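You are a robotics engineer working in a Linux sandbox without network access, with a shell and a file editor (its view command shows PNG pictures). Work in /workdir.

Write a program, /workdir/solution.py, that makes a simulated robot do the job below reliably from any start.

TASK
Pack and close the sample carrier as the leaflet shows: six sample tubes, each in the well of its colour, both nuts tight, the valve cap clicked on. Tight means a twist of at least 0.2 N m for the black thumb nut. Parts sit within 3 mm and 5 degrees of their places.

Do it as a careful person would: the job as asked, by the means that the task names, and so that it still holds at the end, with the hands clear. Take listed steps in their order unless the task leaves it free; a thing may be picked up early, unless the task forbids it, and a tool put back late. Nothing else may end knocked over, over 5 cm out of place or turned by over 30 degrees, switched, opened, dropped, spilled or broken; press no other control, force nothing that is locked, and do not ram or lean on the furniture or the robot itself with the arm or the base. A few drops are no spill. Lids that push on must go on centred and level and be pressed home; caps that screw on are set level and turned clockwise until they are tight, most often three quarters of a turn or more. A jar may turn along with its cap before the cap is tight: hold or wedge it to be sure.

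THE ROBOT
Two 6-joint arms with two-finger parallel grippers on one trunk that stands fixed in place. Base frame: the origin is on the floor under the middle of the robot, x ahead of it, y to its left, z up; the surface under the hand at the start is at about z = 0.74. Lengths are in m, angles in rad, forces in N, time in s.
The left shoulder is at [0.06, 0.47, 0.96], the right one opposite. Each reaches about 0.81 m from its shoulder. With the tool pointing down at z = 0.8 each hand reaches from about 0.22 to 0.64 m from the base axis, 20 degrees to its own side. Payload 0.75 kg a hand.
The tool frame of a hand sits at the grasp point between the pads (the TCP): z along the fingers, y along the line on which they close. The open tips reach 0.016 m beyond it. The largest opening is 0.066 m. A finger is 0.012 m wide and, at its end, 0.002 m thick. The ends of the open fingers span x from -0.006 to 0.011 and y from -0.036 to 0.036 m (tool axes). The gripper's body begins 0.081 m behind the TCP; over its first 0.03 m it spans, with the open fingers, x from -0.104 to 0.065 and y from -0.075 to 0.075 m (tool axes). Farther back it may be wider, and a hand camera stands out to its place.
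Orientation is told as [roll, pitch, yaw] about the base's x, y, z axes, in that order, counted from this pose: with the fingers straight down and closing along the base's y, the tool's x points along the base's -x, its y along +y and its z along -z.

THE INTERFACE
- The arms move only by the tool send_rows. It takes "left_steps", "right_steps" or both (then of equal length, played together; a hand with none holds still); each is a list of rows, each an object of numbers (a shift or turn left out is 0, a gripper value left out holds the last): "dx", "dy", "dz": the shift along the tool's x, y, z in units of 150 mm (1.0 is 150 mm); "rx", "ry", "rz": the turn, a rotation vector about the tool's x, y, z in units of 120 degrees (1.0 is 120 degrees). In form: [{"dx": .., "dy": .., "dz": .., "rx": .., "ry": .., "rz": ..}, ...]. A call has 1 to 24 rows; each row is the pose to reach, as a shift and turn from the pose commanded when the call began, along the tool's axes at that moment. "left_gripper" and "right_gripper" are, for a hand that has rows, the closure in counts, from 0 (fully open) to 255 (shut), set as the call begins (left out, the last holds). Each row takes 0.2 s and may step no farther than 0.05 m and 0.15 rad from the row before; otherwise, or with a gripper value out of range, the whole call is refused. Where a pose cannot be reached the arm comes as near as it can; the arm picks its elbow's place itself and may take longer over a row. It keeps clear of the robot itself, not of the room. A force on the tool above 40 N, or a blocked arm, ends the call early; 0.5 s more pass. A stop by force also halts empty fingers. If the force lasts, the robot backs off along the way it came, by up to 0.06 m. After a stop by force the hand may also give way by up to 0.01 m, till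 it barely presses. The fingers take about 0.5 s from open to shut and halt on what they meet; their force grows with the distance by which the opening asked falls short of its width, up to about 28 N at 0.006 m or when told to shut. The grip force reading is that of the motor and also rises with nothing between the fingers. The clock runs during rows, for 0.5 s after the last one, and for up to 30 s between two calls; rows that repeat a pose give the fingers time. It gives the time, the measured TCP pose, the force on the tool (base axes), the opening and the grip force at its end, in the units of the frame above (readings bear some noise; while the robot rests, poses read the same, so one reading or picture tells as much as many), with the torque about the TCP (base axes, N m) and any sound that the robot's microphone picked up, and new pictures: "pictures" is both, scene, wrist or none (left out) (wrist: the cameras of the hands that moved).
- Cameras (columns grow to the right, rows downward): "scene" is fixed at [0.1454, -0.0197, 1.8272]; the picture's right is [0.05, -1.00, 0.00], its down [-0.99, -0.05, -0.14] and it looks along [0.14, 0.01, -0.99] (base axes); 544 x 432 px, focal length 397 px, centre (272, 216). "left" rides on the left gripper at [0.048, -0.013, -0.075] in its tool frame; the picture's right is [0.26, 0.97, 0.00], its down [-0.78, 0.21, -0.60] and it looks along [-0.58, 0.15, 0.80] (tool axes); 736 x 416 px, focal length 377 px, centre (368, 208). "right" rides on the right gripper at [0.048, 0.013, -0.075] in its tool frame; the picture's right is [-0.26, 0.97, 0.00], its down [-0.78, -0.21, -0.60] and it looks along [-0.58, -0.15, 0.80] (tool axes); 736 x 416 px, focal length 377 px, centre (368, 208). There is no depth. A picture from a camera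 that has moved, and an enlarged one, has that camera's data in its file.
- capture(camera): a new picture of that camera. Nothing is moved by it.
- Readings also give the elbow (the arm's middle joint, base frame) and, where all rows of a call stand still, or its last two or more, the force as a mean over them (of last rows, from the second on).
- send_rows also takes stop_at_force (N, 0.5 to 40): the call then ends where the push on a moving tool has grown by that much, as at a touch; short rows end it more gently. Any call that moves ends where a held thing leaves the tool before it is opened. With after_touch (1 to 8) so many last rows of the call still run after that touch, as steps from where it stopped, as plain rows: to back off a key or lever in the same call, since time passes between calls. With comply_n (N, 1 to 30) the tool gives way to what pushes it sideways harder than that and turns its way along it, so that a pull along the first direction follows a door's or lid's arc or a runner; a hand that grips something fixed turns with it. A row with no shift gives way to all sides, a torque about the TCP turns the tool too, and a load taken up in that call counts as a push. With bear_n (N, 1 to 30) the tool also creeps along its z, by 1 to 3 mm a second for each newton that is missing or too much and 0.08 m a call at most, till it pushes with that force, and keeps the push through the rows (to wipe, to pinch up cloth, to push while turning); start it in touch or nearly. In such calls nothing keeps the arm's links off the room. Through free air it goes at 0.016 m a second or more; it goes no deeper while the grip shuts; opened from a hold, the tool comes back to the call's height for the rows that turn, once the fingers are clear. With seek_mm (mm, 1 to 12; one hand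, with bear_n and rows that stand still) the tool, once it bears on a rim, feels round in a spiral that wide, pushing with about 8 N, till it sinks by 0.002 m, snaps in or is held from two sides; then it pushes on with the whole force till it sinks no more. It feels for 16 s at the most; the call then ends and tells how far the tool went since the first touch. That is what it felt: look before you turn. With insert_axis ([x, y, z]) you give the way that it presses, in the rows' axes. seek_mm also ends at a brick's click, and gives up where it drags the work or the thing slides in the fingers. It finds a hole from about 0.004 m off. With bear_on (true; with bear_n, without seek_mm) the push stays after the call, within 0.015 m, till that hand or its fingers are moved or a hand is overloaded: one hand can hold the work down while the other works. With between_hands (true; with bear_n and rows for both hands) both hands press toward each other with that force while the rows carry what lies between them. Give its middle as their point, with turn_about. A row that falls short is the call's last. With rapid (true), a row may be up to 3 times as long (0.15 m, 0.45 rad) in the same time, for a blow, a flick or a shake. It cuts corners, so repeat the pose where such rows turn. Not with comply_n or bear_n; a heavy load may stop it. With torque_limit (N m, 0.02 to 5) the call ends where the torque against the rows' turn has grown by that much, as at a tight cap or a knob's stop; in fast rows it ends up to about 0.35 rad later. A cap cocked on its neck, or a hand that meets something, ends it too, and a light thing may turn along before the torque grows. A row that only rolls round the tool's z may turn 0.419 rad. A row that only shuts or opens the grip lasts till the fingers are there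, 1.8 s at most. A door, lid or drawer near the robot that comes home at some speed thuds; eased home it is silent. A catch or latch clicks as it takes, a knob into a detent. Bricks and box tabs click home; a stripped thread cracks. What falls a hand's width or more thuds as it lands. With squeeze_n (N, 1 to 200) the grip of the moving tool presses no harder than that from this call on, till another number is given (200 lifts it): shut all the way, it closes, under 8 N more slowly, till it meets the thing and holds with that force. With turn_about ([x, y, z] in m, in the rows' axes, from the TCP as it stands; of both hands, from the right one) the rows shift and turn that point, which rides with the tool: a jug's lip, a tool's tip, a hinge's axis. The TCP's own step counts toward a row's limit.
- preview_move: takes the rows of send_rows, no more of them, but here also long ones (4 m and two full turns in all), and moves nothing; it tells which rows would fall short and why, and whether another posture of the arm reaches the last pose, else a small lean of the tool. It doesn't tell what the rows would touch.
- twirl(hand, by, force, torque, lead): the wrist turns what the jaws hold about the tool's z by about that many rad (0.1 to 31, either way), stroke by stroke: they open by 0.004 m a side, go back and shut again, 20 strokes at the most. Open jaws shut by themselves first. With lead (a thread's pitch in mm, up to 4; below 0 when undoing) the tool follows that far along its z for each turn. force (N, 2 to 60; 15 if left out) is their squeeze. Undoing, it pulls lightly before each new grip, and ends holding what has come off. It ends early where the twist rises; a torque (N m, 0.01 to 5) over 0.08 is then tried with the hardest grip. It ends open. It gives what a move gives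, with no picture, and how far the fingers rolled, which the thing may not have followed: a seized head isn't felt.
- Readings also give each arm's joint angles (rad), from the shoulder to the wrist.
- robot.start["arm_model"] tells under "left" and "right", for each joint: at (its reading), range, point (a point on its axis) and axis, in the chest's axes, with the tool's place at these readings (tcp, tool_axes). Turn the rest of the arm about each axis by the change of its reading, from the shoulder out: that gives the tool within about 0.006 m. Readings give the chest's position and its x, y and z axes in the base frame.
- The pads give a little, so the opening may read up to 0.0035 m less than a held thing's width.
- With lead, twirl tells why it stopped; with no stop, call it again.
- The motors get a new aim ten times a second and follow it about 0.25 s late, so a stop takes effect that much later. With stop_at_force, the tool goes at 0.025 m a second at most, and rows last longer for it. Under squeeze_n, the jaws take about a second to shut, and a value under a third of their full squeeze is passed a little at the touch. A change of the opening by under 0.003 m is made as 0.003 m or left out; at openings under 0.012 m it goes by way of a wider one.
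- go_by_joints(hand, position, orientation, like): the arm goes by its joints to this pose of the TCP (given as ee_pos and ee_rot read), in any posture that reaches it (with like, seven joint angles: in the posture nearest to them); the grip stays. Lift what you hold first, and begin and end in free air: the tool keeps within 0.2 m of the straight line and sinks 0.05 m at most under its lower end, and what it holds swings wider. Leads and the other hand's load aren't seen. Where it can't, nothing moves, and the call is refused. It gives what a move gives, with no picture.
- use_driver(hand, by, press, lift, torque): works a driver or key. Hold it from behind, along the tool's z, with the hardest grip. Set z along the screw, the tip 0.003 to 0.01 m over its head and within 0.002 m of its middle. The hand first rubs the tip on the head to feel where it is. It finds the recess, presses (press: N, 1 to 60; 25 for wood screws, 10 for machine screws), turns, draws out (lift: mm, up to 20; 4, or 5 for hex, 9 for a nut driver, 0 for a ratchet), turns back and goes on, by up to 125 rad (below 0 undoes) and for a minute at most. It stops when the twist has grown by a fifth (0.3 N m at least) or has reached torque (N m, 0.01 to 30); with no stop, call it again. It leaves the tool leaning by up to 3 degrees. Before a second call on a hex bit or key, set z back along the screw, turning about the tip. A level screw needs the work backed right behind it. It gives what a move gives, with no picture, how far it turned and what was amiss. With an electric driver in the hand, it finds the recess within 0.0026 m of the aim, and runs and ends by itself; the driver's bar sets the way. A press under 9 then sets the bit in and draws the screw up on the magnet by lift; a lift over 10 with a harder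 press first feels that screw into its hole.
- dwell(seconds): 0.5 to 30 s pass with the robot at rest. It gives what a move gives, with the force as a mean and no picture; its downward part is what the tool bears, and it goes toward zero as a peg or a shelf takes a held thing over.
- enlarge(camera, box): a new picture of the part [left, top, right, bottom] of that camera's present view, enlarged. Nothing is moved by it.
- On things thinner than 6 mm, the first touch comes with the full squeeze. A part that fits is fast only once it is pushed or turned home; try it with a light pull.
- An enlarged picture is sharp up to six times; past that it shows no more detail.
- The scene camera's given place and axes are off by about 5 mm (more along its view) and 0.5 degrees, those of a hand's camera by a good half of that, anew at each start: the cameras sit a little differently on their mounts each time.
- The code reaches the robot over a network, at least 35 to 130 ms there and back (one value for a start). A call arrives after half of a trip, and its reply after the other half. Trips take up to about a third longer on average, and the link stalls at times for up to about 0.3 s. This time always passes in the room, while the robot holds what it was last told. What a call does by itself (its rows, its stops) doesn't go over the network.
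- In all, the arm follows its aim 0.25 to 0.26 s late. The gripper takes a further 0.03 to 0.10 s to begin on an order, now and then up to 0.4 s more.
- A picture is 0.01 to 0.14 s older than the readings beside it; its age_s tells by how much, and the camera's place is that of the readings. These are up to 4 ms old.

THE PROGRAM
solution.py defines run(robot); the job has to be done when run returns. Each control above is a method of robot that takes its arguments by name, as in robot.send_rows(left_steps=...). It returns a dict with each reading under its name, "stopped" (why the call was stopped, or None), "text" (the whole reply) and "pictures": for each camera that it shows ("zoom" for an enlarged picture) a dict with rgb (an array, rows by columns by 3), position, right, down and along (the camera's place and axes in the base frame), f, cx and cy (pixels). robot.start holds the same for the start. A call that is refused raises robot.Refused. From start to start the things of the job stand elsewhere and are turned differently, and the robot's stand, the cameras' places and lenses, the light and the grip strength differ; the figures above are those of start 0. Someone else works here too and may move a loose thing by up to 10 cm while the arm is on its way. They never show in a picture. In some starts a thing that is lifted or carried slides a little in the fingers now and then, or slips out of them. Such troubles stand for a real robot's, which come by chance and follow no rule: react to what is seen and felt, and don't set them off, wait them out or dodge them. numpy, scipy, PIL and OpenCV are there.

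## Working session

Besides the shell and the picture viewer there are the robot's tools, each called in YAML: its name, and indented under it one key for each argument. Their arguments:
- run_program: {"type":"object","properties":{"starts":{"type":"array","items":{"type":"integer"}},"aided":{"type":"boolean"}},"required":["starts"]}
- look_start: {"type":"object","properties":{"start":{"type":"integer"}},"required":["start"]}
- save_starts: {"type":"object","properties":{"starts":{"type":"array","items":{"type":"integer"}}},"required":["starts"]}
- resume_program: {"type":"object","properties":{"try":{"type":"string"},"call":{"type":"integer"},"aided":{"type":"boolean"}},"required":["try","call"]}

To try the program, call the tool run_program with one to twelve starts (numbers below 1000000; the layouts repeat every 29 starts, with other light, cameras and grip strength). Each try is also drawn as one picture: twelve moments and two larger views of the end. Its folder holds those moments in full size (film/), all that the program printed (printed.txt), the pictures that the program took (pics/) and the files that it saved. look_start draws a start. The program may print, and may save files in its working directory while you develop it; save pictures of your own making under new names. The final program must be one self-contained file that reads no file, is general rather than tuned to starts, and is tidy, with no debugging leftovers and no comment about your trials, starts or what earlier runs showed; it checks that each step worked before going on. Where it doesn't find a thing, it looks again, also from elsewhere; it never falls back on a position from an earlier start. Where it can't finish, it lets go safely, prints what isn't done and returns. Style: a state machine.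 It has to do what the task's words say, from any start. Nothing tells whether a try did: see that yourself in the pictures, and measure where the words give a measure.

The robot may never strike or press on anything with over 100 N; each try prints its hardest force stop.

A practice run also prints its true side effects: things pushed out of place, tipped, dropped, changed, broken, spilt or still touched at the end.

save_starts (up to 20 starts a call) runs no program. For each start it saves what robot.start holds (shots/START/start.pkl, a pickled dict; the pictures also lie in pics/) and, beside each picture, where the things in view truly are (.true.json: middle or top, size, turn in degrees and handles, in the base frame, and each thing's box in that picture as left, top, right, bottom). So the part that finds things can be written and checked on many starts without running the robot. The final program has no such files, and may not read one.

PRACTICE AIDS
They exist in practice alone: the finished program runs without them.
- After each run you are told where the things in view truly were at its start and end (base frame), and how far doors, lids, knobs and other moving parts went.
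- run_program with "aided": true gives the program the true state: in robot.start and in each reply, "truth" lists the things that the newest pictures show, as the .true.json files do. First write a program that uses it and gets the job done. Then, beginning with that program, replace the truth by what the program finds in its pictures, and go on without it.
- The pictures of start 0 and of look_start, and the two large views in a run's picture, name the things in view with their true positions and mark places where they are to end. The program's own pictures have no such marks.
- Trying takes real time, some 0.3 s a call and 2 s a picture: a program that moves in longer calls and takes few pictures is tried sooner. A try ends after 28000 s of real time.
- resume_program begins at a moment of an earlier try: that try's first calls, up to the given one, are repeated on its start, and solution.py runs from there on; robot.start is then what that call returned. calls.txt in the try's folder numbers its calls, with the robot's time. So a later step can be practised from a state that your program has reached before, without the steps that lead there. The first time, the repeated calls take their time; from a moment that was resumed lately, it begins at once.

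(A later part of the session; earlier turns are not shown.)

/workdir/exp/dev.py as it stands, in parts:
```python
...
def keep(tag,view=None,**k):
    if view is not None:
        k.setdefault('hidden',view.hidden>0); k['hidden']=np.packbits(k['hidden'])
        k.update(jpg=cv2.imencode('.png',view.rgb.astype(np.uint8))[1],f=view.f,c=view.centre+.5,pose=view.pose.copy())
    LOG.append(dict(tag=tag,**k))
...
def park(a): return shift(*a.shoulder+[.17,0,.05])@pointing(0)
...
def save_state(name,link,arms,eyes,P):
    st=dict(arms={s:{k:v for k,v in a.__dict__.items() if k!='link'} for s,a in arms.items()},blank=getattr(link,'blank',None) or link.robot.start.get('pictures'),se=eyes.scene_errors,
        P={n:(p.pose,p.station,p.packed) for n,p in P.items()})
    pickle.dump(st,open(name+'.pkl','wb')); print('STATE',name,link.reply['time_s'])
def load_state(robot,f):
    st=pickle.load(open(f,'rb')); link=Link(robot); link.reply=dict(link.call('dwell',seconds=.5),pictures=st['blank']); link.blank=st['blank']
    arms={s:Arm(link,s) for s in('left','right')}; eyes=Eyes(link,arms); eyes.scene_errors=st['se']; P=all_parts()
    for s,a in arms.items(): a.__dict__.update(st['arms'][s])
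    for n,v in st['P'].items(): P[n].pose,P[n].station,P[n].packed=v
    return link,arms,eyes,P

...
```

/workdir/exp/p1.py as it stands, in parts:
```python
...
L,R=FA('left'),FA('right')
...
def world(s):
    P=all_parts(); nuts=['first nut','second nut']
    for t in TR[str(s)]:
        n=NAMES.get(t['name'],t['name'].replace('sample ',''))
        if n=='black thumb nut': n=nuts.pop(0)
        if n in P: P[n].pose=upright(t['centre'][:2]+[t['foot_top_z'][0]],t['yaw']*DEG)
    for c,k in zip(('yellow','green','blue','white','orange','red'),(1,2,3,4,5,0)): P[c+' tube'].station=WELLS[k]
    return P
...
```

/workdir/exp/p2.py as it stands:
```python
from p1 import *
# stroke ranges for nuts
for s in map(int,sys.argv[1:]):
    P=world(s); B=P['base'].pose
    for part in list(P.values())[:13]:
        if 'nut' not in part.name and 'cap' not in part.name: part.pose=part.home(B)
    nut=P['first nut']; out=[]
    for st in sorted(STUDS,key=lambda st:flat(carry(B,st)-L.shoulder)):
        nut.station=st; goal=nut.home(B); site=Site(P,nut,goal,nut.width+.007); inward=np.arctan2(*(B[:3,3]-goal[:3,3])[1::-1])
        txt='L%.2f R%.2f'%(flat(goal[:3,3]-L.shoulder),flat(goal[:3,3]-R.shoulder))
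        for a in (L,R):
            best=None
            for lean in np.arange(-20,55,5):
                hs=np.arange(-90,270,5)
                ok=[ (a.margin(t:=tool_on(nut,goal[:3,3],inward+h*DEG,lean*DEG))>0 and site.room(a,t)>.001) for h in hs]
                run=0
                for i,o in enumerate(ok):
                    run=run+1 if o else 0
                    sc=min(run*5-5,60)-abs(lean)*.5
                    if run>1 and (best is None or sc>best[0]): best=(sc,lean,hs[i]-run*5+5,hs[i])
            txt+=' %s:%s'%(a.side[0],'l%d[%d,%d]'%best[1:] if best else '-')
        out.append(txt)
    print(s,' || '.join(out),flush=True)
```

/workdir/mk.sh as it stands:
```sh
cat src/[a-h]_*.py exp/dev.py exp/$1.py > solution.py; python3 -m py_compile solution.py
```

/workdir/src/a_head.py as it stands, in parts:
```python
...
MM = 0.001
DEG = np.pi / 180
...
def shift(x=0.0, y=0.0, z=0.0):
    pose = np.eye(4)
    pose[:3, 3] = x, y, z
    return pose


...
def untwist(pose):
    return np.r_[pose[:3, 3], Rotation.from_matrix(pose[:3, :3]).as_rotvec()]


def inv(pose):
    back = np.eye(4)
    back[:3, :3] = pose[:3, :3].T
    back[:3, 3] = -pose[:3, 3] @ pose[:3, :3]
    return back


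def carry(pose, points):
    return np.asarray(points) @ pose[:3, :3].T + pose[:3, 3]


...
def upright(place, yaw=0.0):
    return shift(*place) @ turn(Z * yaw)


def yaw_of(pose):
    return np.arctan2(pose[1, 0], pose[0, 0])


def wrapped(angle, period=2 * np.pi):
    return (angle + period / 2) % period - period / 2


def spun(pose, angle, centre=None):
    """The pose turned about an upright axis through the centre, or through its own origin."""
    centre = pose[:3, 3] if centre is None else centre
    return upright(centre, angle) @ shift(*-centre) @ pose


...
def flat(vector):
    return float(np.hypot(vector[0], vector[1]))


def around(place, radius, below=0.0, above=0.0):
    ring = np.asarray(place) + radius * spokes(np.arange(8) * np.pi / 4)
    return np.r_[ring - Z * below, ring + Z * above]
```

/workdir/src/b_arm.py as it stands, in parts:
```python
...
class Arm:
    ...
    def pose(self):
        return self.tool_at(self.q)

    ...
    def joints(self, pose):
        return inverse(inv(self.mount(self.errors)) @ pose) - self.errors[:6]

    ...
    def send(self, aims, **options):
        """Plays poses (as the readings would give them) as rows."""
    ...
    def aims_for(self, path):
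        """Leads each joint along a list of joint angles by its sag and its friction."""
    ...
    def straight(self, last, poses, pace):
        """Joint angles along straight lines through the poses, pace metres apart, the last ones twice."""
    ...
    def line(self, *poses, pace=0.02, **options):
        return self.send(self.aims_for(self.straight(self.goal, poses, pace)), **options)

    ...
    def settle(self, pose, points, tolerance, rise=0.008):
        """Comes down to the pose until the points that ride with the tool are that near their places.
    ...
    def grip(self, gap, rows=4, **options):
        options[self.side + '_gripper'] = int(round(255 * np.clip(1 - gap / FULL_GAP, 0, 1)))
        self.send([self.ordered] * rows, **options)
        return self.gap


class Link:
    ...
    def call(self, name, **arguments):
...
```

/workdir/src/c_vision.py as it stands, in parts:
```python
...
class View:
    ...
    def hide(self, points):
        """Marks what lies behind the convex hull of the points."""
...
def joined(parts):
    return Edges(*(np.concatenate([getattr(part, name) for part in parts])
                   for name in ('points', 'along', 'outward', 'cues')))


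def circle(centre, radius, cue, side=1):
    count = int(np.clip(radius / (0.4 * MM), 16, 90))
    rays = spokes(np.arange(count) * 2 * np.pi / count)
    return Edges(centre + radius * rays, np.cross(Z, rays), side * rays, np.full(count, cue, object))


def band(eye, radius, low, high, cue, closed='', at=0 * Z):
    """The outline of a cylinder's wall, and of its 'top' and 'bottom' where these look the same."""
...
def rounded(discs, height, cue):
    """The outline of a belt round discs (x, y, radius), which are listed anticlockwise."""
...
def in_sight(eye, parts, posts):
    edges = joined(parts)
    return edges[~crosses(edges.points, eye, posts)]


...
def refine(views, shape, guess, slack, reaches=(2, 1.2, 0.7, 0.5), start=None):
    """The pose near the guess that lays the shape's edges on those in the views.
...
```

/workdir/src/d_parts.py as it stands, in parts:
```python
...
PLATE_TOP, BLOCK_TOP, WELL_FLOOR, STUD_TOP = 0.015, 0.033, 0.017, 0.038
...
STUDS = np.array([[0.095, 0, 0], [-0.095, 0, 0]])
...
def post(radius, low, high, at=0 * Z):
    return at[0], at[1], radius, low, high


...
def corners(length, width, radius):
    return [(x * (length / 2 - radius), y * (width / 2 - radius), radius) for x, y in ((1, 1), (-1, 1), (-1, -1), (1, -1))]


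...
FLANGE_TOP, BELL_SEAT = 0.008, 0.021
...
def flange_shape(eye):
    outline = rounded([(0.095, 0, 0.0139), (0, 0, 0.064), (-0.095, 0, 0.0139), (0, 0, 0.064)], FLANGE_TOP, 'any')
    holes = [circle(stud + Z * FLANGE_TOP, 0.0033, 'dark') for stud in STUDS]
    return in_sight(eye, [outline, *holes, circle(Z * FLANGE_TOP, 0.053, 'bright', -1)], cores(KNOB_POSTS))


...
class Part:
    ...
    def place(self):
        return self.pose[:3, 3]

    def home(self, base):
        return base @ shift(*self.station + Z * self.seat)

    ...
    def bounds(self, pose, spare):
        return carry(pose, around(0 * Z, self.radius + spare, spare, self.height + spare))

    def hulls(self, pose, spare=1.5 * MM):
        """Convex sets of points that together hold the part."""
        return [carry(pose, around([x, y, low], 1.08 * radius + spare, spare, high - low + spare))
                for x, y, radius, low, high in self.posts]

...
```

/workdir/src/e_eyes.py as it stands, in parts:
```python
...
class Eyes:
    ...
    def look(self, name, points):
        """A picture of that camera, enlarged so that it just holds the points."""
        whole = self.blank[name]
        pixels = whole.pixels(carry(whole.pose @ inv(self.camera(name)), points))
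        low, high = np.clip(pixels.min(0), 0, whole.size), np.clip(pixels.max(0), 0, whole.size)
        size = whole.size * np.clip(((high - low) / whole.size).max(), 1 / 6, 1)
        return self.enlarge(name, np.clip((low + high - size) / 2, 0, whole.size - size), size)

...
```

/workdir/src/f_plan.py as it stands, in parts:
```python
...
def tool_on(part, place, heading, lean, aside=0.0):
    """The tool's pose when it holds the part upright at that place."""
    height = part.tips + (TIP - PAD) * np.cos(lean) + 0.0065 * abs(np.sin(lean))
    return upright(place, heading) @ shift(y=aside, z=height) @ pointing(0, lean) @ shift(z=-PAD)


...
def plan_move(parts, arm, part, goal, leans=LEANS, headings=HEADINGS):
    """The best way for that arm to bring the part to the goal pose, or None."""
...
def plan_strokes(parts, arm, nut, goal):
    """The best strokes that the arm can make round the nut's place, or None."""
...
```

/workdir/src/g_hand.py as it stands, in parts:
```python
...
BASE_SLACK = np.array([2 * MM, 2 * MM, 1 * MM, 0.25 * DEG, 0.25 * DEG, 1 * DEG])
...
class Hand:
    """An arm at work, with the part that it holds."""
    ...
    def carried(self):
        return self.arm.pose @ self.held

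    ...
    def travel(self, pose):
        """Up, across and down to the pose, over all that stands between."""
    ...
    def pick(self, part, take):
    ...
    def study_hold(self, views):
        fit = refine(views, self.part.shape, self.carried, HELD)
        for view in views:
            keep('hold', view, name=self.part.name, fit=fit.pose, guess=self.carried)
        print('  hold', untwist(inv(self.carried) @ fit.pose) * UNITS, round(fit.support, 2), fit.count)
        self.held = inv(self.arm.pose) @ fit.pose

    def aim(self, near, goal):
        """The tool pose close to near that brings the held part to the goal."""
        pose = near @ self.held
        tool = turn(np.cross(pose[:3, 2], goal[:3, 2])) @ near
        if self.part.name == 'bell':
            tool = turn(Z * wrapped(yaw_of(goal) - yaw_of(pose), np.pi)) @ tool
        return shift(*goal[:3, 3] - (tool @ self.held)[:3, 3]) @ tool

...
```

```bash
cd /workdir/exp; cat > p3.py <<'E'
from p1 import *
for s in range(29):
    P=world(s); B=P['base'].pose
    st=sorted(carry(B,STUDS),key=lambda p:flat(p-L.shoulder))
    h=P['holder'].pose
    print(s,B[:2,3].round(3).tolist(),round(yaw_of(B)/DEG),'near',st[0][:2].round(3).tolist(),'L%.3f'%flat(st[0]-L.shoulder),'far',st[1][:2].round(3).tolist(),'L%.3f R%.3f'%(flat(st[1]-L.shoulder),flat(st[1]-R.shoulder)),'holder',h[:2,3].round(3).tolist(),round(yaw_of(h)/DEG),'rest',P['gasket'].place[:2].round(2).tolist())
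E
python3 p3.py
```

```text
0 [0.45, 0.095] -89 near [0.448, 0.19] L0.479 far [0.452, 0.0] L0.612 R0.612 holder [0.485, -0.165] -90 rest [0.31, 0.36]Traceback (most recent call last):
  File "/workdir/exp/p3.py", line 6, in <module>
    print(s,B[:2,3].round(3).tolist(),round(yaw_of(B)/DEG),'near',st[0][:2].round(3).tolist(),'L%.3f'%flat(st[0]-L.shoulder),'far',st[1][:2].round(3).tolist(),'L%.3f R%.3f'%(flat(st[1]-L.shoulder),flat(st[1]-R.shoulder)),'holder',h[:2,3].round(3).tolist(),round(yaw_of(h)/DEG),'rest',P['gasket'].place[:2].round(2).tolist())
                                                                                                                                                                                                                                      ~^^^^^^
TypeError: 'NoneType' object is not subscriptable
```

```bash
cd /workdir; tail -30 runs/019_start7/calls.txt | cut -c1-200; cat runs/017_start7/printed.txt | cut -c1-220
```

```text
590 1141.7 s send_rows
591 1146.5 s send_rows
592 1148.3 s send_rows
593 1150.9 s send_rows
594 1151.0 s enlarge
595 1151.1 s enlarge
596 1152.9 s send_rows
597 1154.7 s send_rows
598 1156.4 s send_rows
599 1158.2 s send_rows
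600 1160.0 s send_rows
601 1161.8 s send_rows
602 1161.9 s enlarge
603 1163.3 s send_rows
604 1164.5 s send_rows
605 1165.9 s send_rows
606 1167.0 s send_rows
607 1168.2 s send_rows
608 1169.4 s send_rows
609 1170.6 s send_rows
610 1171.8 s send_rows
611 1173.1 s send_rows
612 1173.1 s enlarge
613 1174.3 s send_rows
614 1175.7 s send_rows
615 1177.3 s send_rows
616 1177.4 s enlarge
617 1178.4 s send_rows
618 1182.2 s send_rows
619 1187.1 s send_rows
5.0 -60.85464566823594 60.00000000000001 0.9701605295407073
  locate second nut [-0.62  0.39 -0.13 -0.03  0.07  0.  ] 0.98 60
  locate second nut [-0.33  0.42  0.12 -0.1  -0.01  0.  ] 0.96 60
  at grasp [ 0.96  2.09 -1.75  0.28  0.08 -0.12]
   settle [-1.52 -0.85 -0.45] [-2.61  1.06  0.2  -6.14  0.35  0.39]
   settle [ 0.49 -0.1   0.99] [-0.91 -2.68  0.22  5.78  0.29  0.39]
  gap 23.9 [ 0.17 -0.92  0.39 -0.23 -0.07  0.1 ]
  lifted [ 1.38 -2.07  1.12 -0.06 -0.15  0.01]
  hold [-0.02  0.01  0.05 -0.01 -0.02  0.  ] 0.88 38
   settle [-0.21 -1.99 -1.72] [-4.5   5.62 -3.13  0.86 -2.27 -5.7 ]
   settle [1.09 1.78 0.73] [ 4.06 -1.03 -1.25  1.72  2.55  3.3 ]
   settle [0.29 0.69 0.62] [ 0.95 -2.11  1.27  1.99 -0.43 -1.7 ]
   settle [-0.27  0.04  0.1 ] [ 1.56 -0.08 -0.2  -4.8   1.88  8.3 ]
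0.008 [-0.4  -0.26  7.67] [-1.3, -0.3, 1.3] None
0.005 [-0.22 -0.29  5.78] [1.1, 0.5, 5.0] None
0.002 [ 0.04 -0.28  5.56] [0.7, 1.2, 11.9] None
-0.001 [ 0.21 -0.33  5.44] [-2.9, 2.0, 16.1] None
STATE on 652.4
0 None [-0.48 -0.54  6.1  -0.28  0.18 -0.33] z 5.1 [0.16, 0.02, 0.05] [-11.2, 3.7, 11.1] 0.0239 []
1 None [-0.36 -0.17  5.55 -0.25  0.22 -0.23] z 4.6 [0.16, -0.01, 0.04] [-10.8, 3.5, 9.6] 0.0251 []
2 None [-0.59 -1.29  5.78 -0.28  0.38 -0.06] z 4.8 [-0.08, -0.1, 0.13] [-11.2, 4.3, 10.4] 0.0247 []
3 None [-0.25 -0.5   4.12 -0.13  0.1  -0.08] z 3.1 [-0.01, -0.06, 0.07] [-8.8, 3.7, 6.8] 0.0239 []
4 None [-1.16 -1.53  5.89 -0.2   0.37 -0.1 ] z 4.9 [-0.06, -0.06, 0.1] [-11.0, 4.5, 12.0] 0.0251 []
5 None [-0.48 -0.54  6.1  -0.26  0.22  0.13] z 5.1 [-0.05, -0.05, 0.14] [-11.2, 3.8, 10.3] 0.0243 []
6 None [-0.34 -0.44  5.7  -0.22  0.31  0.14] z 4.7 [-0.08, -0.1, 0.14] [-10.9, 5.7, 10.3] 0.0239 []
7 None [-0.46 -0.85  4.46 -0.12  0.26  0.21] z 3.5 [-0.09, -0.1, 0.18] [-10.9, 3.3, 9.1] 0.0251 []
8 None [-0.45 -0.66  5.02 -0.33  0.19  0.03] z 4.0 [0.05, 0.22, 0.11] [-7.8, 2.7, 10.2] 0.0243 []
9 None [-0.99 -1.28  4.83 -0.33  0.24 -0.16] z 3.8 [-0.05, -0.06, 0.1] [-10.7, 3.4, 8.8] 0.0243 []
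10 None [-0.45 -0.61  4.41 -0.11  0.29 -0.06] z 3.4 [-0.07, -0.11, 0.09] [-10.0, 4.4, 7.4] 0.0251 []
11 None [-0.86 -0.91  4.98 -0.24  0.22 -0.34] z 4.0 [0.1, -0.03, 0.09] [-10.1, 3.9, 8.7] 0.0239 []
12 None [-0.7  -0.95  4.77 -0.22  0.27  0.06] z 3.8 [-0.12, -0.06, 0.09] [-11.5, 3.8, 10.8] 0.0247 []
13 None [-0.45 -0.77  4.16 -0.14  0.24 -0.41] z 3.2 [0.07, -0.02, 0.06] [-8.6, 4.0, 8.8] 0.0251 []
```

```bash
cd /workdir/exp; cat > p3.py <<'E'
from p1 import *
for s in range(29):
    P=world(s); B=P['base'].pose
    st=sorted(carry(B,STUDS),key=lambda p:flat(p-L.shoulder))
    h=P['holder'].pose
    print(s,B[:2,3].round(3).tolist(),round(yaw_of(B)/DEG),'near L%.3f'%flat(st[0]-L.shoulder),'far',st[1][:2].round(3).tolist(),'L%.3f R%.3f'%(flat(st[1]-L.shoulder),flat(st[1]-R.shoulder)),'holder',None if h is None else (h[:2,3].round(3).tolist(),round(yaw_of(h)/DEG)),'rest',None if P['gasket'].pose is None else P['gasket'].place[:2].round(2).tolist())
E
python3 p3.py; python3 p2.py 5 9 12 15 20 26 7 13 0 2
```

```text
0 [0.45, 0.095] -89 near L0.479 far [0.452, 0.0] L0.612 R0.612 holder ([0.485, -0.165], -90) rest [0.31, 0.36]
1 [0.45, 0.09] -90 near L0.483 far [0.45, -0.005] L0.615 R0.607 holder None rest [0.32, 0.33]
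2 [0.438, 0.201] -96 near L0.425 far [0.428, 0.107] L0.517 R0.684 holder ([0.485, -0.065], -90) rest [0.34, 0.48]
3 [0.476, 0.185] -105 near L0.481 far [0.451, 0.093] L0.543 R0.686 holder None rest [0.35, 0.46]
4 [0.5, 0.04] -90 near L0.553 far [0.5, -0.055] L0.685 R0.605 holder ([0.588, -0.192], -93) rest [0.39, 0.33]
5 [0.605, 0.187] -102 near L0.596 far [0.585, 0.094] L0.646 R0.771 holder ([0.585, -0.065], -90) rest [0.4, 0.48]
6 [0.407, 0.098] 159 near L0.425 far [0.496, 0.064] L0.596 R0.689 holder ([0.435, -0.115], -90) rest [0.24, 0.37]
7 [0.455, 0.162] -91 near L0.450 far [0.453, 0.067] L0.563 R0.666 holder ([0.485, -0.115], -90) rest [0.3, 0.37]
8 [0.446, 0.071] -88 near L0.489 far [0.449, -0.024] L0.629 R0.592 holder ([0.485, -0.165], -90) rest [0.31, 0.28]
9 [0.588, 0.157] -89 near L0.570 far [0.59, 0.062] L0.669 R0.751 holder None rest [0.44, 0.47]
10 [0.461, 0.262] -94 near L0.423 far [0.454, 0.167] L0.497 R0.749 holder None rest [0.33, 0.46]
11 [0.496, 0.062] -89 near L0.535 far [0.498, -0.033] L0.667 R0.618 holder ([0.535, -0.215], -90) rest [0.34, 0.3]
12 [0.509, 0.16] 98 near L0.486 far [0.522, 0.066] L0.614 R0.708 holder None rest [0.38, 0.44]
13 [0.45, 0.14] -90 near L0.455 far [0.45, 0.045] L0.577 R0.646 holder ([0.485, -0.115], -90) rest [0.32, 0.38]
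14 [0.49, 0.261] -75 near L0.422 far [0.515, 0.169] L0.545 R0.784 holder ([0.535, -0.015], -90) rest [0.34, 0.48]
15 [0.55, 0.14] -90 near L0.543 far [0.55, 0.045] L0.649 R0.711 holder None rest [0.41, 0.42]
16 [0.45, 0.14] -90 near L0.455 far [0.45, 0.045] L0.577 R0.646 holder ([0.485, -0.115], -90) rest [0.3, 0.36]
17 [0.5, 0.09] -90 near L0.524 far [0.5, -0.005] L0.647 R0.640 holder ([0.535, -0.165], -90) rest [0.38, 0.39]
18 [0.415, 0.128] -91 near L0.434 far [0.413, 0.033] L0.562 R0.615 holder ([0.485, -0.115], -90) rest [0.33, 0.35]
19 [0.48, 0.093] -96 near L0.514 far [0.47, -0.001] L0.625 R0.623 holder ([0.535, -0.165], -90) rest [0.36, 0.34]
20 [0.568, 0.112] 179 near L0.545 far [0.663, 0.11] L0.702 R0.837 holder ([0.585, -0.065], -90) rest [0.42, 0.43]
21 [0.476, 0.27] 87 near L0.434 far [0.471, 0.175] L0.506 R0.765 holder ([0.485, -0.015], -90) rest [0.32, 0.48]
22 [0.502, 0.234] -88 near L0.461 far [0.505, 0.139] L0.555 R0.754 holder ([0.535, -0.015], -90) rest [0.42, 0.49]
23 [0.474, 0.218] -93 near L0.447 far [0.469, 0.123] L0.536 R0.720 holder None rest [0.37, 0.45]
24 [0.45, 0.09] -90 near L0.483 far [0.45, -0.005] L0.615 R0.607 holder ([0.485, -0.165], -90) rest [0.29, 0.33]
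25 [0.44, 0.063] -91 near L0.493 far [0.438, -0.032] L0.629 R0.579 holder ([0.473, -0.165], -97) rest [0.3, 0.36]
26 [0.551, 0.142] 108 near L0.519 far [0.58, 0.052] L0.668 R0.737 holder ([0.511, -0.111], -98) rest [0.42, 0.4]
27 [0.45, 0.19] -90 near L0.432 far [0.45, 0.095] L0.541 R0.687 holder None rest [0.31, 0.46]
28 [0.471, 0.173] 88 near L0.461 far [0.468, 0.078] L0.566 R0.683 holder None rest [0.38, 0.39]
5 L0.60 R0.94 l:l-20[180,240] r:- || L0.65 R0.77 l:l40[-85,-60] r:-
9 L0.57 R0.89 l:l-5[150,210] r:- || L0.67 R0.75 l:l50[-90,-80] r:-
12 L0.49 R0.85 l:l-5[150,210] r:- || L0.61 R0.71 l:l40[-85,-70] r:l45[-75,-20]
15 L0.54 R0.86 l:l-5[150,210] r:- || L0.65 R0.71 l:l40[-85,-75] r:l45[-70,-20]
20 L0.55 R0.72 l:l5[-30,30] r:l45[35,80] || L0.70 R0.84 l:- r:-
26 L0.52 R0.84 l:l-5[150,210] r:- || L0.67 R0.74 l:- r:l50[-70,-55]
7 L0.45 R0.83 l:l-5[150,210] r:- || L0.56 R0.67 l:l-5[150,210] r:l25[-65,-5]
13 L0.46 R0.81 l:l-5[150,210] r:- || L0.58 R0.65 l:l0[-25,25] r:l20[-60,0]
0 L0.48 R0.77 l:l-5[150,210] r:- || L0.61 R0.61 l:l40[-85,-70] r:l15[-50,10]
2 L0.43 R0.86 l:l-5[150,210] r:- || L0.52 R0.68 l:l-5[150,210] r:l35[-60,0]
```

```bash
cd /workdir/exp; python3 show.py 017_start7,019_start7 "tag in('stud','stem','w above','w end','w down','w hover')" 3 12
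```

```text
10
```

View /workdir/v/a.png

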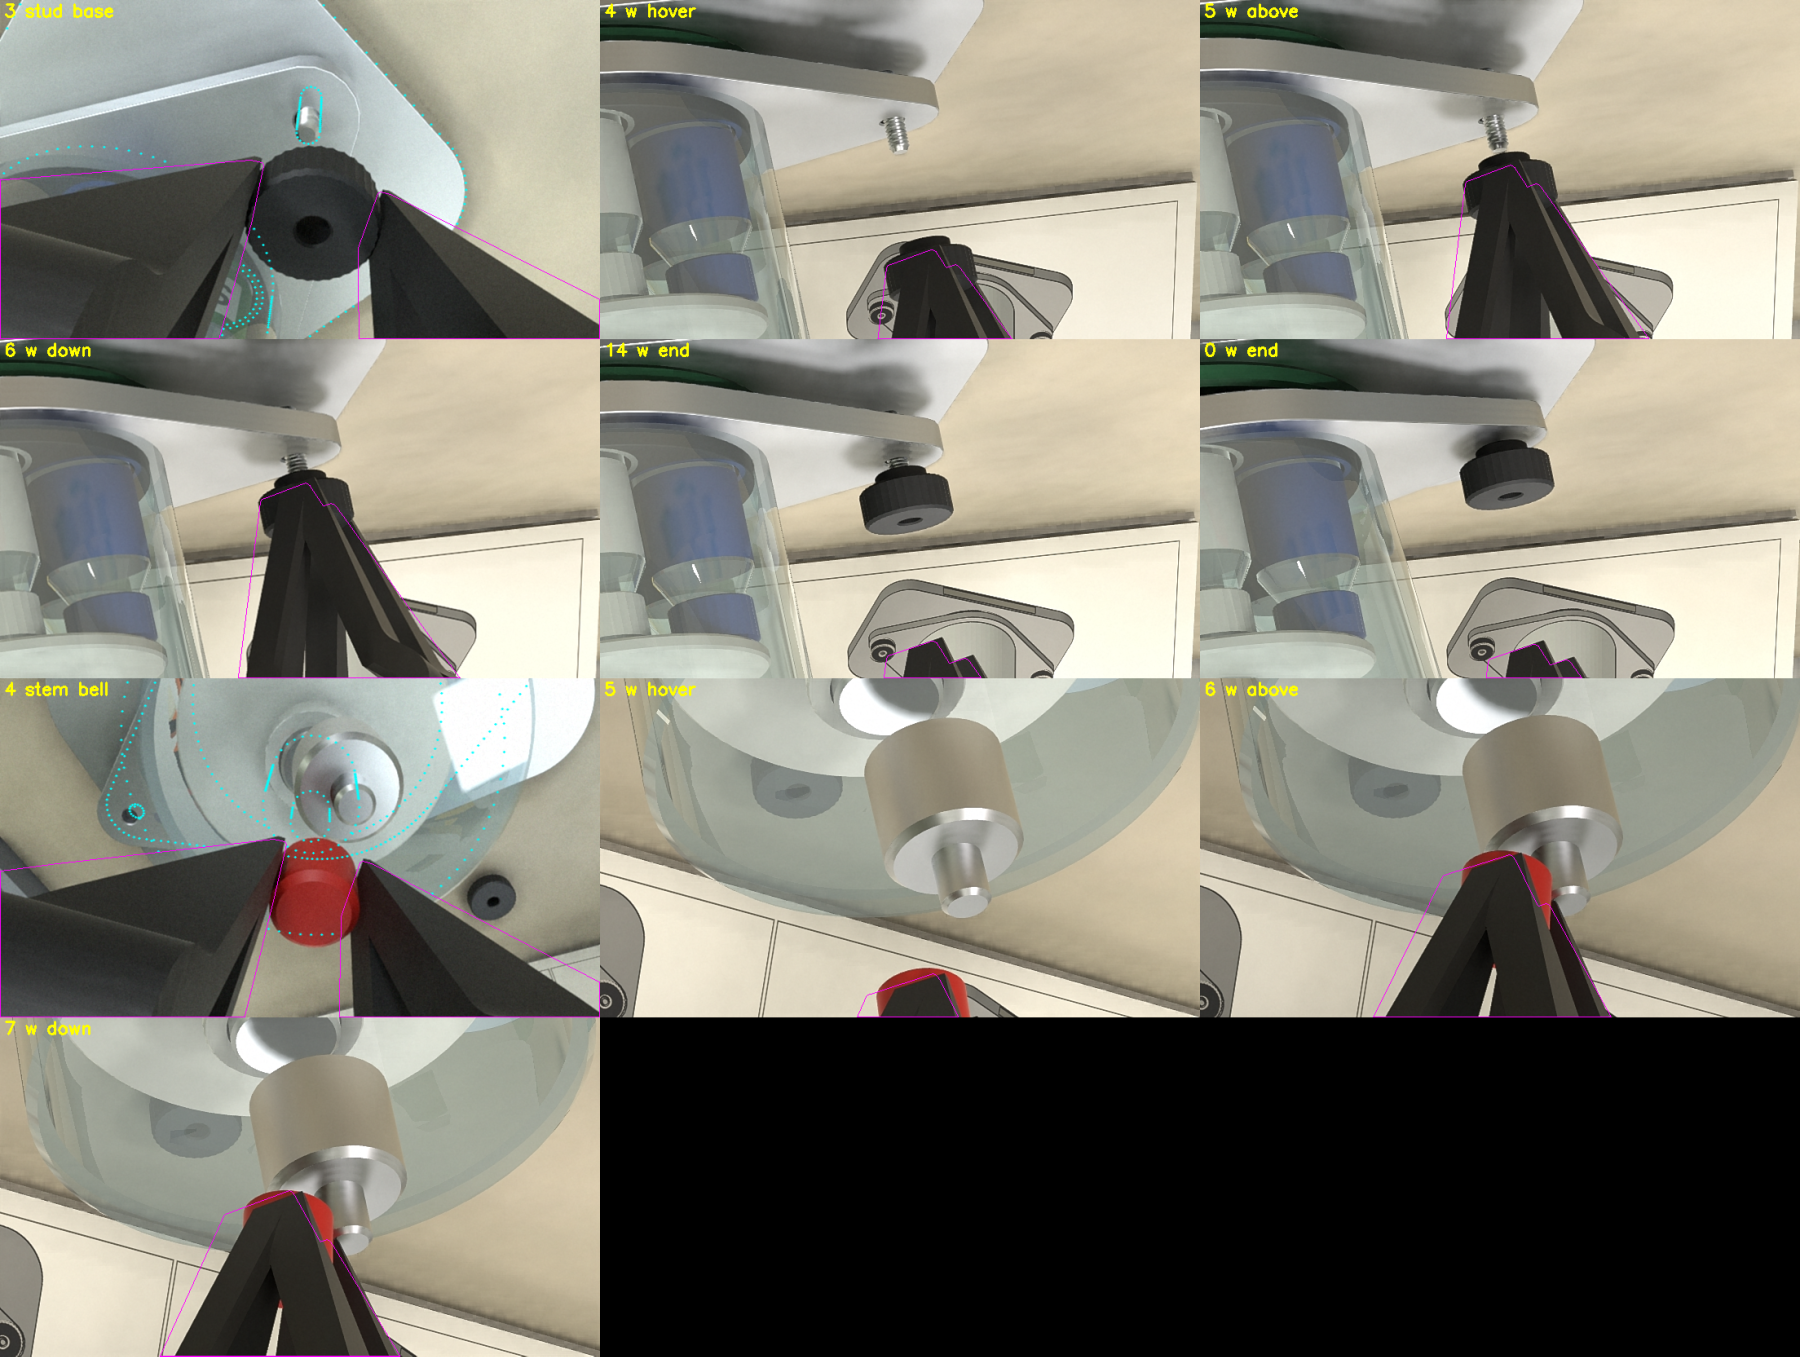

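```bash
cd /workdir; cat > exp/e13.py <<'E'
def snd(link): return [l for l in link.reply['text'].split('\n') if not l.startswith(('left','right','time','chest'))]
def stud_shape(eye):
    return joined([band(eye,0.0029,0.0,0.0084,'any','top'),circle(Z*.009,.0023,'any')])
def carrier_shape(eye):
    flange=flange_shape(eye-Z*BELL_SEAT); flange.points+=Z*BELL_SEAT
    return in_sight(eye,[rounded(corners(0.228,0.136,0.03),PLATE_TOP,'any'),flange],[post(.057,.03,.107)])
def see_stud(H,nut):
    base=H.parts['base']; goal=nut.home(base.pose)
    v=H.eyes.look(H.arm.side,np.r_[around(goal[:3,3],.04,.014,.01),nut.bounds(H.carried,.005)])
    H.study_hold([v])
    for hull in nut.hulls(H.carried): v.hide(hull)
    f=refine([v],carrier_shape,base.pose,BASE_SLACK,(3,2,1.2,.7,.5)); print('  carrier',untwist(inv(base.pose)@f.pose)*UNITS,f.support,f.count)
    g=refine([v],stud_shape,nut.home(f.pose),[MM,MM,.1*MM,.001,.001,.001],(1.2,.7,.5,.3)); print('  stud',untwist(inv(nut.home(f.pose))@g.pose)*UNITS,g.support,g.count)
    keep('stud',v,name='base',fit=f.pose)
    return upright([*g.pose[:2,3],goal[2,3]])
def mount(H,nut,S):
    a=H.arm; P=H.parts; goal=nut.home(P['base'].pose); p=plan_move(P,a,nut,goal,[S.lean],[S.heading])
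    H.pick(nut,p.take); put=H.aim(p.put,goal)
    for k in range(3):
        H.travel(shift(z=.035)@put); goal=see_stud(H,nut); put=H.aim(p.put,goal)
        a.settle(shift(z=.0115)@put,[H.held[:3,3]],.5*MM)
        a.line(shift(z=.002)@put,pace=.002); d=H.carried[:3,3]-goal[:3,3]; print('  on',d*1000,a.link.reply[a.side+'_wrist_force'])
        if d[2]<.0075: break
    nut.pose=upright([*H.carried[:2,3],goal[2,3]]); nut.packed=True; H.part=None; a.load=0; nut.h=d[2]
def strokes(H,nut,S,n,limit,stops=2):
    a=H.arm; link=a.link; g=a.side+'_gripper'; hits=0
    for k in range(n):
        c=nut.place.copy(); top=tool_on(nut,c+Z*(nut.h-.002),S.heading,S.lean)
        path=[a.joints(top)]*3+a.straight(top,[spun(top,-S.arc*s,c) for s in np.linspace(0,1,9)[1:]],.01)
        st=a.send(a.aims_for(path),torque_limit=limit,**{g:255})
        off=carry(inv(a.pose),c+Z*(nut.h+.008))[1]; nut.pose[:2,3]-=.5*off*a.pose[:2,1]
        turned=wrapped(yaw_of(top@inv(a.pose)))/DEG
        print(k,(st or '')[:110],'off %.1f z %.1f turn %.0f'%(off*1000,(a.pose[2,3]-top[2,3])*1000,turned),link.reply[a.side+'_ft_torque'][2],link.reply[a.side+'_wrist_force'],a.gap,snd(link) if not st else '')
        nut.h=max(nut.h-S.arc/2/np.pi*MM,0); top=tool_on(nut,nut.place+Z*(nut.h-.002),S.heading,S.lean)
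        back=wrapped(yaw_of(top@inv(a.goal)))
        a.send(a.aims_for([a.joints(a.goal)]*2+a.straight(a.goal,[spun(top,-back*s,nut.place) for s in (.75,.5,.25,0)],.01)),**{g:int(255*(1-.034/.066))})
        hits+=bool(st)
        if hits>=stops: break
    a.line(shift(z=.04)@a.goal,pace=.01)
    v=H.eyes.look(a.side,around(nut.place,.035,.014,.02)); keep('nut',v,name=nut.name,fit=shift(z=nut.h)@nut.pose)
    print('  TRUTH',[(t['name'],t['centre'],t['tilt']) for t in link.call('capture',camera=a.side)['truth'] if 'nut' in t['name'] or 'carrier' in t['name']],link.reply['time_s'])
def approach(H,nut,S):
    top=tool_on(nut,nut.place+Z*nut.h,S.heading,S.lean); H.arm.grip(.036,rows=1); H.travel(shift(z=.03)@top); H.arm.line(top,pace=.006)
def job(robot):
    s=7 if robot.start['time_s']<TCUT else 13
    link,arms,eyes,P=load_state(robot,f'/workdir/runs/016_start{START}/nut.pkl'); HL,HR=(Hand(a,eyes,P) for a in arms.values()); L,R=HL.arm,HR.arm
    B=P['base'].pose; near,far=sorted(STUDS,key=lambda st:flat(carry(B,st)-L.shoulder))
    A,Bn=P['second nut'],P['first nut']; A.station=near; Bn.station=far
    SA=plan_strokes(P,L,A,A.home(B)); mount(HL,A,SA); strokes(HL,A,SA,27,.3)
    SB=plan_strokes(P,L,Bn,Bn.home(B)); print(SB.lean/DEG,SB.heading/DEG,SB.arc/DEG); mount(HL,Bn,SB); strokes(HL,Bn,SB,50,.3)
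    approach(HL,A,SA); strokes(HL,A,SA,24,.3)
    approach(HL,Bn,SB); strokes(HL,Bn,SB,6,.3)
    HL.park(); save_state('tight',link,arms,eyes,P); pickle.dump([(S.lean,S.heading,S.arc) for S in (SA,SB)],open('S.pkl','wb'))
TCUT=0; START=7
E
sh mk.sh e13
```

```text
(no output)
```

resume_program:
  try: "016_start7"
  call: 378
  aided: true

```text
start 7: the program crashed; ended at 872 s after 77 calls; force stops 0; side effects: none; picture: runs/020_start7/film.png
truly, at the start (base frame, m): carrier base middle [0.455, 0.162, 0.759], turned -91.0 degrees; gasket ring middle [0.304, 0.37, 0.753], turned -72.0 degrees; desiccant cartridge middle [0.314, 0.046, 0.782], turned 43.0 degrees; keeper disc middle [0.329, -0.078, 0.75], turned 10.0 degrees; carrier bell middle [0.502, 0.466, 0.801], turned -72.0 degrees; red sample tube middle [0.267, 0.141, 0.771], turned 61.0 degrees; yellow sample tube middle [0.568, -0.262, 0.771], turned 41.0 degrees; green sample tube middle [0.581, -0.104, 0.771], turned 173.0 degrees; blue sample tube middle [0.553, 0.012, 0.771], turned 2.0 degrees; white sample tube middle [0.323, -0.168, 0.771], turned -4.0 degrees; orange sample tube middle [0.586, 0.146, 0.771], turned 177.0 degrees; black thumb nut middle [0.586, 0.209, 0.747], turned 39.0 degrees; black thumb nut middle [0.319, 0.182, 0.747], turned 170.0 degrees; valve cap middle [0.248, 0.205, 0.748], turned 6.0 degrees; purple sample tube middle [0.459, -0.181, 0.775], turned -61.0 degrees; sample holder middle [0.485, -0.115, 0.749], turned -90.0 degrees
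truly, at the end (base frame, m): carrier base middle [0.452, 0.164, 0.759], turned -90.0 degrees; keeper disc middle [0.451, 0.164, 0.828], turned 43.0 degrees; carrier bell middle [0.452, 0.164, 0.821], turned -90.0 degrees; yellow sample tube middle [0.487, 0.164, 0.788], turned 43.0 degrees; green sample tube middle [0.469, 0.195, 0.788], turned -136.0 degrees; blue sample tube middle [0.434, 0.195, 0.788], turned 44.0 degrees; white sample tube middle [0.417, 0.164, 0.788], turned 108.0 degrees; black thumb nut middle [0.586, 0.209, 0.747], turned 39.0 degrees; black thumb nut middle [0.451, 0.259, 0.777], turned -11.0 degrees; valve cap middle [0.248, 0.205, 0.748], turned 6.0 degrees; gasket rest middle [0.302, 0.371, 0.745], turned -75.0 degrees; sample carrier leaflet middle [0.743, 0.22, 0.873], turned -96.0 degrees; sample holder middle [0.485, -0.115, 0.749], turned -90.0 degrees; purple sample tube middle [0.459, -0.181, 0.775], turned -61.0 degrees
2 turn 60 0.11 [-8.0, 2.0, 1.9] 0.0243 []
3  off 0.5 z -0.6 turn 60 0.1 [-7.4, 2.6, 0.7] 0.0243 []
4  off 0.0 z 0.1 turn 60 0.06 [-8.6, 2.9, 2.2] 0.0251 []
5  off 1.0 z -1.0 turn 60 0.12 [-8.2, 2.3, 2.4] 0.0243 []
6  off 0.3 z -0.4 turn 60 0.07 [-9.6, 2.4, 2.9] 0.0243 []
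7  off 1.0 z -0.3 turn 60 0.13 [-10.5, 2.4, 4.7] 0.0251 []
8  off 1.2 z -1.0 turn 60 0.09 [-9.5, 3.1, 1.6] 0.0243 []
9  off 0.3 z -0.6 turn 60 0.13 [-9.0, 2.8, 2.0] 0.0243 []
10  off 0.8 z -0.6 turn 60 0.13 [-10.0, 1.4, 4.1] 0.0251 []
11  off 0.7 z -0.7 turn 60 0.12 [-8.6, 2.9, 1.5] 0.0239 []
12  off 0.3 z -0.2 turn 60 0.14 [-8.9, 3.0, 3.4] 0.0247 []
13  off 0.5 z -0.4 turn 60 0.18 [-8.7, 2.4, 3.5] 0.0251 []
14  off 0.8 z -1.2 turn 60 0.15 [-9.1, 2.8, 2.4] 0.0239 []
15  off 0.7 z -0.5 turn 60 0.06 [-9.3, 1.9, 2.9] 0.0247 []
16  off 0.2 z -0.7 turn 60 0.13 [-8.6, 2.6, 1.8] 0.0247 []
17  off 0.2 z -0.5 turn 60 0.13 [-8.2, 2.4, 2.9] 0.0239 []
18  off -0.1 z -0.2 turn 60 0.12 [-5.8, 0.9, 2.7] 0.0247 []
19  off 1.0 z -0.3 turn 60 0.14 [-9.8, 2.8, 4.1] 0.0247 []
20  off 0.4 z -1.1 turn 60 0.1 [-9.2, 2.4, 1.9] 0.0239 []
21  off 1.3 z -1.2 turn 60 0.16 [-9.4, 3.2, 2.8] 0.0251 []
22  off 0.3 z -0.5 turn 60 0.15 [-9.4, 2.2, 1.4] 0.0247 []
23  off 0.9 z -1.6 turn 60 0.14 [-10.2, 2.5, 2.7] 0.0239 []
24  off 0.2 z -0.4 turn 60 0.12 [-8.7, 2.5, 1.6] 0.0251 []
25  off -0.2 z -1.0 turn 60 0.13 [-8.4, 2.5, 1.7] 0.0247 []
26  off 0.0 z -0.8 turn 60 0.14 [-8.2, 2.1, 2.3] 0.0239 []
  TRUTH [('carrier base', [0.452, 0.164, 0.759], 0), ('carrier bell', [0.452, 0.164, 0.821], 0), ('black thumb nut', [0.586, 0.209, 0.747], 0), ('black thumb nut', [0.451, 0.259, 0.777], 0), ('sample carrier leaflet', [0.743, 0.22, 0.873], 0)] 871.8
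5.0 114.14535433176405 55.0
Traceback (most recent call last):
  File "solution.py", line 1295, in run
    try: job(robot)
         ~~~^^^^^^^
  File "solution.py", line 1386, in job
    SB=plan_strokes(P,L,Bn,Bn.home(B)); print(SB.lean/DEG,SB.heading/DEG,SB.arc/DEG); mount(HL,Bn,SB); strokes(HL,Bn,SB,50,.3)
                                                                                      ~~~~~^^^^^^^^^^
  File "solution.py", line 1354, in mount
    H.pick(nut,p.take); put=H.aim(p.put,goal)
               ^^^^^^
AttributeError: 'NoneType' object has no attribute 'take'
```

```bash
cd /workdir; python3 - <<'E'
s=open('exp/e13.py').read()
s=s.replace("p=plan_move(P,a,nut,goal,[S.lean],[S.heading])\n","p=plan_move(P,a,nut,goal); print(p.cost,np.arcsin(-p.take[2,0])/DEG)\n")
s=s.replace("nut.h=d[2]\n","nut.h=.0057; a.grip(.034,rows=3); a.line(shift(z=.03)@a.goal,pace=.01); approach(H,nut,S)\n")
s=s.replace("        print(k,(st or","        if st or k%6==0 or k>26: print(k,(st or")
s=s.replace("strokes(HL,A,SA,27,.3)\n","strokes(HL,A,SA,27,.3); save_state('n1',link,arms,eyes,P)\n")
s=s.replace("    approach(HL,A,SA); strokes","    save_state('n2',link,arms,eyes,P); approach(HL,A,SA); strokes")
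open('exp/e13.py','w').write(s)
E
sh mk.sh e13; head -30 runs/020_start7/printed.txt | cut -c1-200
```

```text
  locate second nut [-0.86  1.03 -0.27 -0.03  0.05  0.  ] 0.99 60
  locate second nut [-0.06 -0.34 -0.01 -0.08 -0.03  0.  ] 0.94 60
  at grasp [ 2.14  0.09 -0.39 -0.23  0.15 -0.3 ]
   settle [-1.64 -0.21  0.04] [ -5.78  -1.2    2.02   7.9    1.29 -14.8 ]
   settle [-0.22  0.73 -0.73] [-0.06  0.99  1.92  3.1  -1.82 -0.8 ]
  gap 23.9 [-0.7   0.66 -1.16  0.08  0.12  0.09]
  lifted [ 0.76 -1.14  0.52  0.08  0.18  0.29]
  hold [-0.22  0.01  0.23 -0.32 -0.01 -0.  ] 0.83 38
  carrier [ 0.78  0.84 -1.08 -0.21 -0.19 -0.15] 0.7631299 70
  stud [-0.38 -0.   -0.    0.   -0.   -0.  ] 0.6078216 7
   settle [-0.05 -0.31 -1.72] [-2.93  3.34  0.97  6.02 -5.33 -1.98]
  on [-0.36 -0.2   5.67] [-3.1, 3.4, 12.5]
0  off 0.7 z 0.6 turn 60 0.15 [-9.0, 2.9, 5.1] 0.0239 []
1  off 0.3 z -1.0 turn 60 0.11 [-8.9, 2.8, 3.7] 0.0251 []
2  off 0.6 z -1.2 turn 60 0.11 [-8.0, 2.0, 1.9] 0.0243 []
3  off 0.5 z -0.6 turn 60 0.1 [-7.4, 2.6, 0.7] 0.0243 []
4  off 0.0 z 0.1 turn 60 0.06 [-8.6, 2.9, 2.2] 0.0251 []
5  off 1.0 z -1.0 turn 60 0.12 [-8.2, 2.3, 2.4] 0.0243 []
6  off 0.3 z -0.4 turn 60 0.07 [-9.6, 2.4, 2.9] 0.0243 []
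7  off 1.0 z -0.3 turn 60 0.13 [-10.5, 2.4, 4.7] 0.0251 []
8  off 1.2 z -1.0 turn 60 0.09 [-9.5, 3.1, 1.6] 0.0243 []
9  off 0.3 z -0.6 turn 60 0.13 [-9.0, 2.8, 2.0] 0.0243 []
10  off 0.8 z -0.6 turn 60 0.13 [-10.0, 1.4, 4.1] 0.0251 []
11  off 0.7 z -0.7 turn 60 0.12 [-8.6, 2.9, 1.5] 0.0239 []
12  off 0.3 z -0.2 turn 60 0.14 [-8.9, 3.0, 3.4] 0.0247 []
13  off 0.5 z -0.4 turn 60 0.18 [-8.7, 2.4, 3.5] 0.0251 []
14  off 0.8 z -1.2 turn 60 0.15 [-9.1, 2.8, 2.4] 0.0239 []
15  off 0.7 z -0.5 turn 60 0.06 [-9.3, 1.9, 2.9] 0.0247 []
16  off 0.2 z -0.7 turn 60 0.13 [-8.6, 2.6, 1.8] 0.0247 []
17  off 0.2 z -0.5 turn 60 0.13 [-8.2, 2.4, 2.9] 0.0239 []
```

resume_program:
  try: "016_start7"
  call: 378
  aided: true

```text
start 7: the program ran to its end; ended at 1574 s after 315 calls; force stops 0; side effects: none; picture: runs/021_start7/film.png
truly, at the start (base frame, m): carrier base middle [0.455, 0.162, 0.759], turned -91.0 degrees; gasket ring middle [0.304, 0.37, 0.753], turned -72.0 degrees; desiccant cartridge middle [0.314, 0.046, 0.782], turned 43.0 degrees; keeper disc middle [0.329, -0.078, 0.75], turned 10.0 degrees; carrier bell middle [0.502, 0.466, 0.801], turned -72.0 degrees; red sample tube middle [0.267, 0.141, 0.771], turned 61.0 degrees; yellow sample tube middle [0.568, -0.262, 0.771], turned 41.0 degrees; green sample tube middle [0.581, -0.104, 0.771], turned 173.0 degrees; blue sample tube middle [0.553, 0.012, 0.771], turned 2.0 degrees; white sample tube middle [0.323, -0.168, 0.771], turned -4.0 degrees; orange sample tube middle [0.586, 0.146, 0.771], turned 177.0 degrees; black thumb nut middle [0.586, 0.209, 0.747], turned 39.0 degrees; black thumb nut middle [0.319, 0.182, 0.747], turned 170.0 degrees; valve cap middle [0.248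, 0.205, 0.748], turned 6.0 degrees; purple sample tube middle [0.459, -0.181, 0.775], turned -61.0 degrees; sample holder middle [0.485, -0.115, 0.749], turned -90.0 degrees
truly, at the end (base frame, m): carrier base middle [0.478, 0.149, 0.759], turned -93.0 degrees; desiccant cartridge middle [0.477, 0.149, 0.799], turned 75.0 degrees; keeper disc middle [0.475, 0.149, 0.828], turned 36.0 degrees; carrier bell middle [0.478, 0.148, 0.822], turned -92.0 degrees; red sample tube middle [0.494, 0.118, 0.788], turned 76.0 degrees; yellow sample tube middle [0.512, 0.147, 0.788], turned 32.0 degrees; green sample tube middle [0.496, 0.178, 0.788], turned -148.0 degrees; blue sample tube middle [0.461, 0.18, 0.788], turned 32.0 degrees; white sample tube middle [0.443, 0.151, 0.788], turned 97.0 degrees; orange sample tube middle [0.459, 0.12, 0.788], turned 167.0 degrees; black thumb nut middle [0.474, 0.054, 0.775], turned -43.0 degrees; black thumb nut middle [0.482, 0.244, 0.778], turned 40.0 degrees; valve cap middle [0.248, 0.205, 0.748], turned 6.0 degrees; gasket rest middle [0.302, 0.371, 0.745], turned -75.0 degrees; purple sample tube middle [0.459, -0.181, 0.775], turned -61.0 degrees; sample carrier leaflet middle [0.743, 0.22, 0.873], turned -96.0 degrees
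 55 0.12 [7.2, -7.2, -1.0] 0.0239 []
31  off 0.4 z -1.3 turn 55 0.1 [8.0, -8.4, -4.3] 0.0243 []
32  off -0.3 z -1.2 turn 55 0.13 [8.1, -9.1, -2.3] 0.0243 []
33  off 0.3 z -0.3 turn 55 0.12 [8.9, -8.4, -2.9] 0.0243 []
34  off -0.2 z -0.8 turn 55 0.13 [7.8, -9.3, -1.2] 0.0243 []
35  off 0.1 z -1.2 turn 55 0.1 [9.2, -8.8, -2.2] 0.0239 []
36  off -0.1 z -1.0 turn 55 0.05 [7.7, -7.7, -5.2] 0.0243 []
37  off 0.4 z -1.2 turn 55 0.08 [9.4, -9.9, -2.8] 0.0239 []
38  off -0.3 z -0.5 turn 55 0.11 [8.2, -9.2, -1.9] 0.0251 []
39  off -0.1 z -1.7 turn 55 0.08 [5.7, -4.9, -2.6] 0.0239 []
40  off 0.3 z -0.1 turn 55 0.11 [7.2, -6.6, -4.1] 0.0251 []
41  off 0.2 z -0.9 turn 55 0.05 [8.9, -7.9, -1.9] 0.0239 []
42 stopped in row 10 (left hand): the torque grew by the amount asked; the commanded pose is now the measured one off 0.8 z -0.5 turn 32 -0.09 [-0.7, 1.4, 0.6] 0.0239 
43  off 5.9 z 14.5 turn 54 0.07 [10.0, -10.0, -2.4] 0.0 []
44  off 6.0 z 14.4 turn 54 0.05 [8.6, -9.4, -2.5] 0.0 []
45  off 5.9 z 14.9 turn 54 0.04 [10.0, -9.3, -2.3] 0.0 []
46  off 6.1 z 14.2 turn 54 0.02 [9.0, -9.6, -2.4] 0.0 []
47  off 5.8 z 15.4 turn 54 0.07 [7.0, -7.7, -3.0] 0.0 []
48  off 5.6 z 15.2 turn 54 0.06 [10.7, -10.8, -2.8] 0.0 []
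49  off 5.9 z 15.0 turn 54 0.08 [11.3, -10.7, -2.0] 0.0 []
  TRUTH [('carrier base', [0.455, 0.164, 0.759], 0), ('carrier bell', [0.455, 0.163, 0.822], 1), ('black thumb nut', [0.457, 0.069, 0.776], 0), ('black thumb nut', [0.453, 0.259, 0.777], 0), ('sample carrier leaflet', [0.743, 0.22, 0.873], 0)] 1291.3
STATE n2 1291.3
0  off -1.0 z 11.7 turn 59 0.02 [-8.1, 0.4, 2.1] 0.0 []
2 stopped in row 6 (left hand): the held thing left the tool; the commanded pose is now the measured one off -0.3 z 12.5 turn 9 -0.1 [1.3, -0.3, 1.0] 0.0 
6  off -5.8 z 9.3 turn 60 0.04 [-5.8, 2.5, 0.9] 0.0 []
12  off -6.5 z 10.3 turn 59 0.03 [-7.1, 3.6, 0.8] 0.0 []
18  off -6.3 z 10.6 turn 60 0.04 [-6.5, 2.1, 1.0] 0.0 []
  TRUTH [('carrier base', [0.48, 0.147, 0.759], 0), ('carrier bell', [0.48, 0.146, 0.822], 1), ('black thumb nut', [0.477, 0.052, 0.776], 0), ('black thumb nut', [0.483, 0.242, 0.778], 0), ('sample carrier leaflet', [0.743, 0.22, 0.873], 0)] 1510.8
0  off 4.3 z 4.2 turn 55 0.15 [12.6, -13.1, -1.6] 0.0239 []
  TRUTH [('carrier base', [0.478, 0.149, 0.759], 0), ('carrier bell', [0.478, 0.148, 0.822], 1), ('black thumb nut', [0.474, 0.054, 0.775], 0), ('black thumb nut', [0.482, 0.244, 0.778], 0), ('sample carrier leaflet', [0.743, 0.22, 0.873], 0)] 1565.2
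STATE tight 1573.8
```

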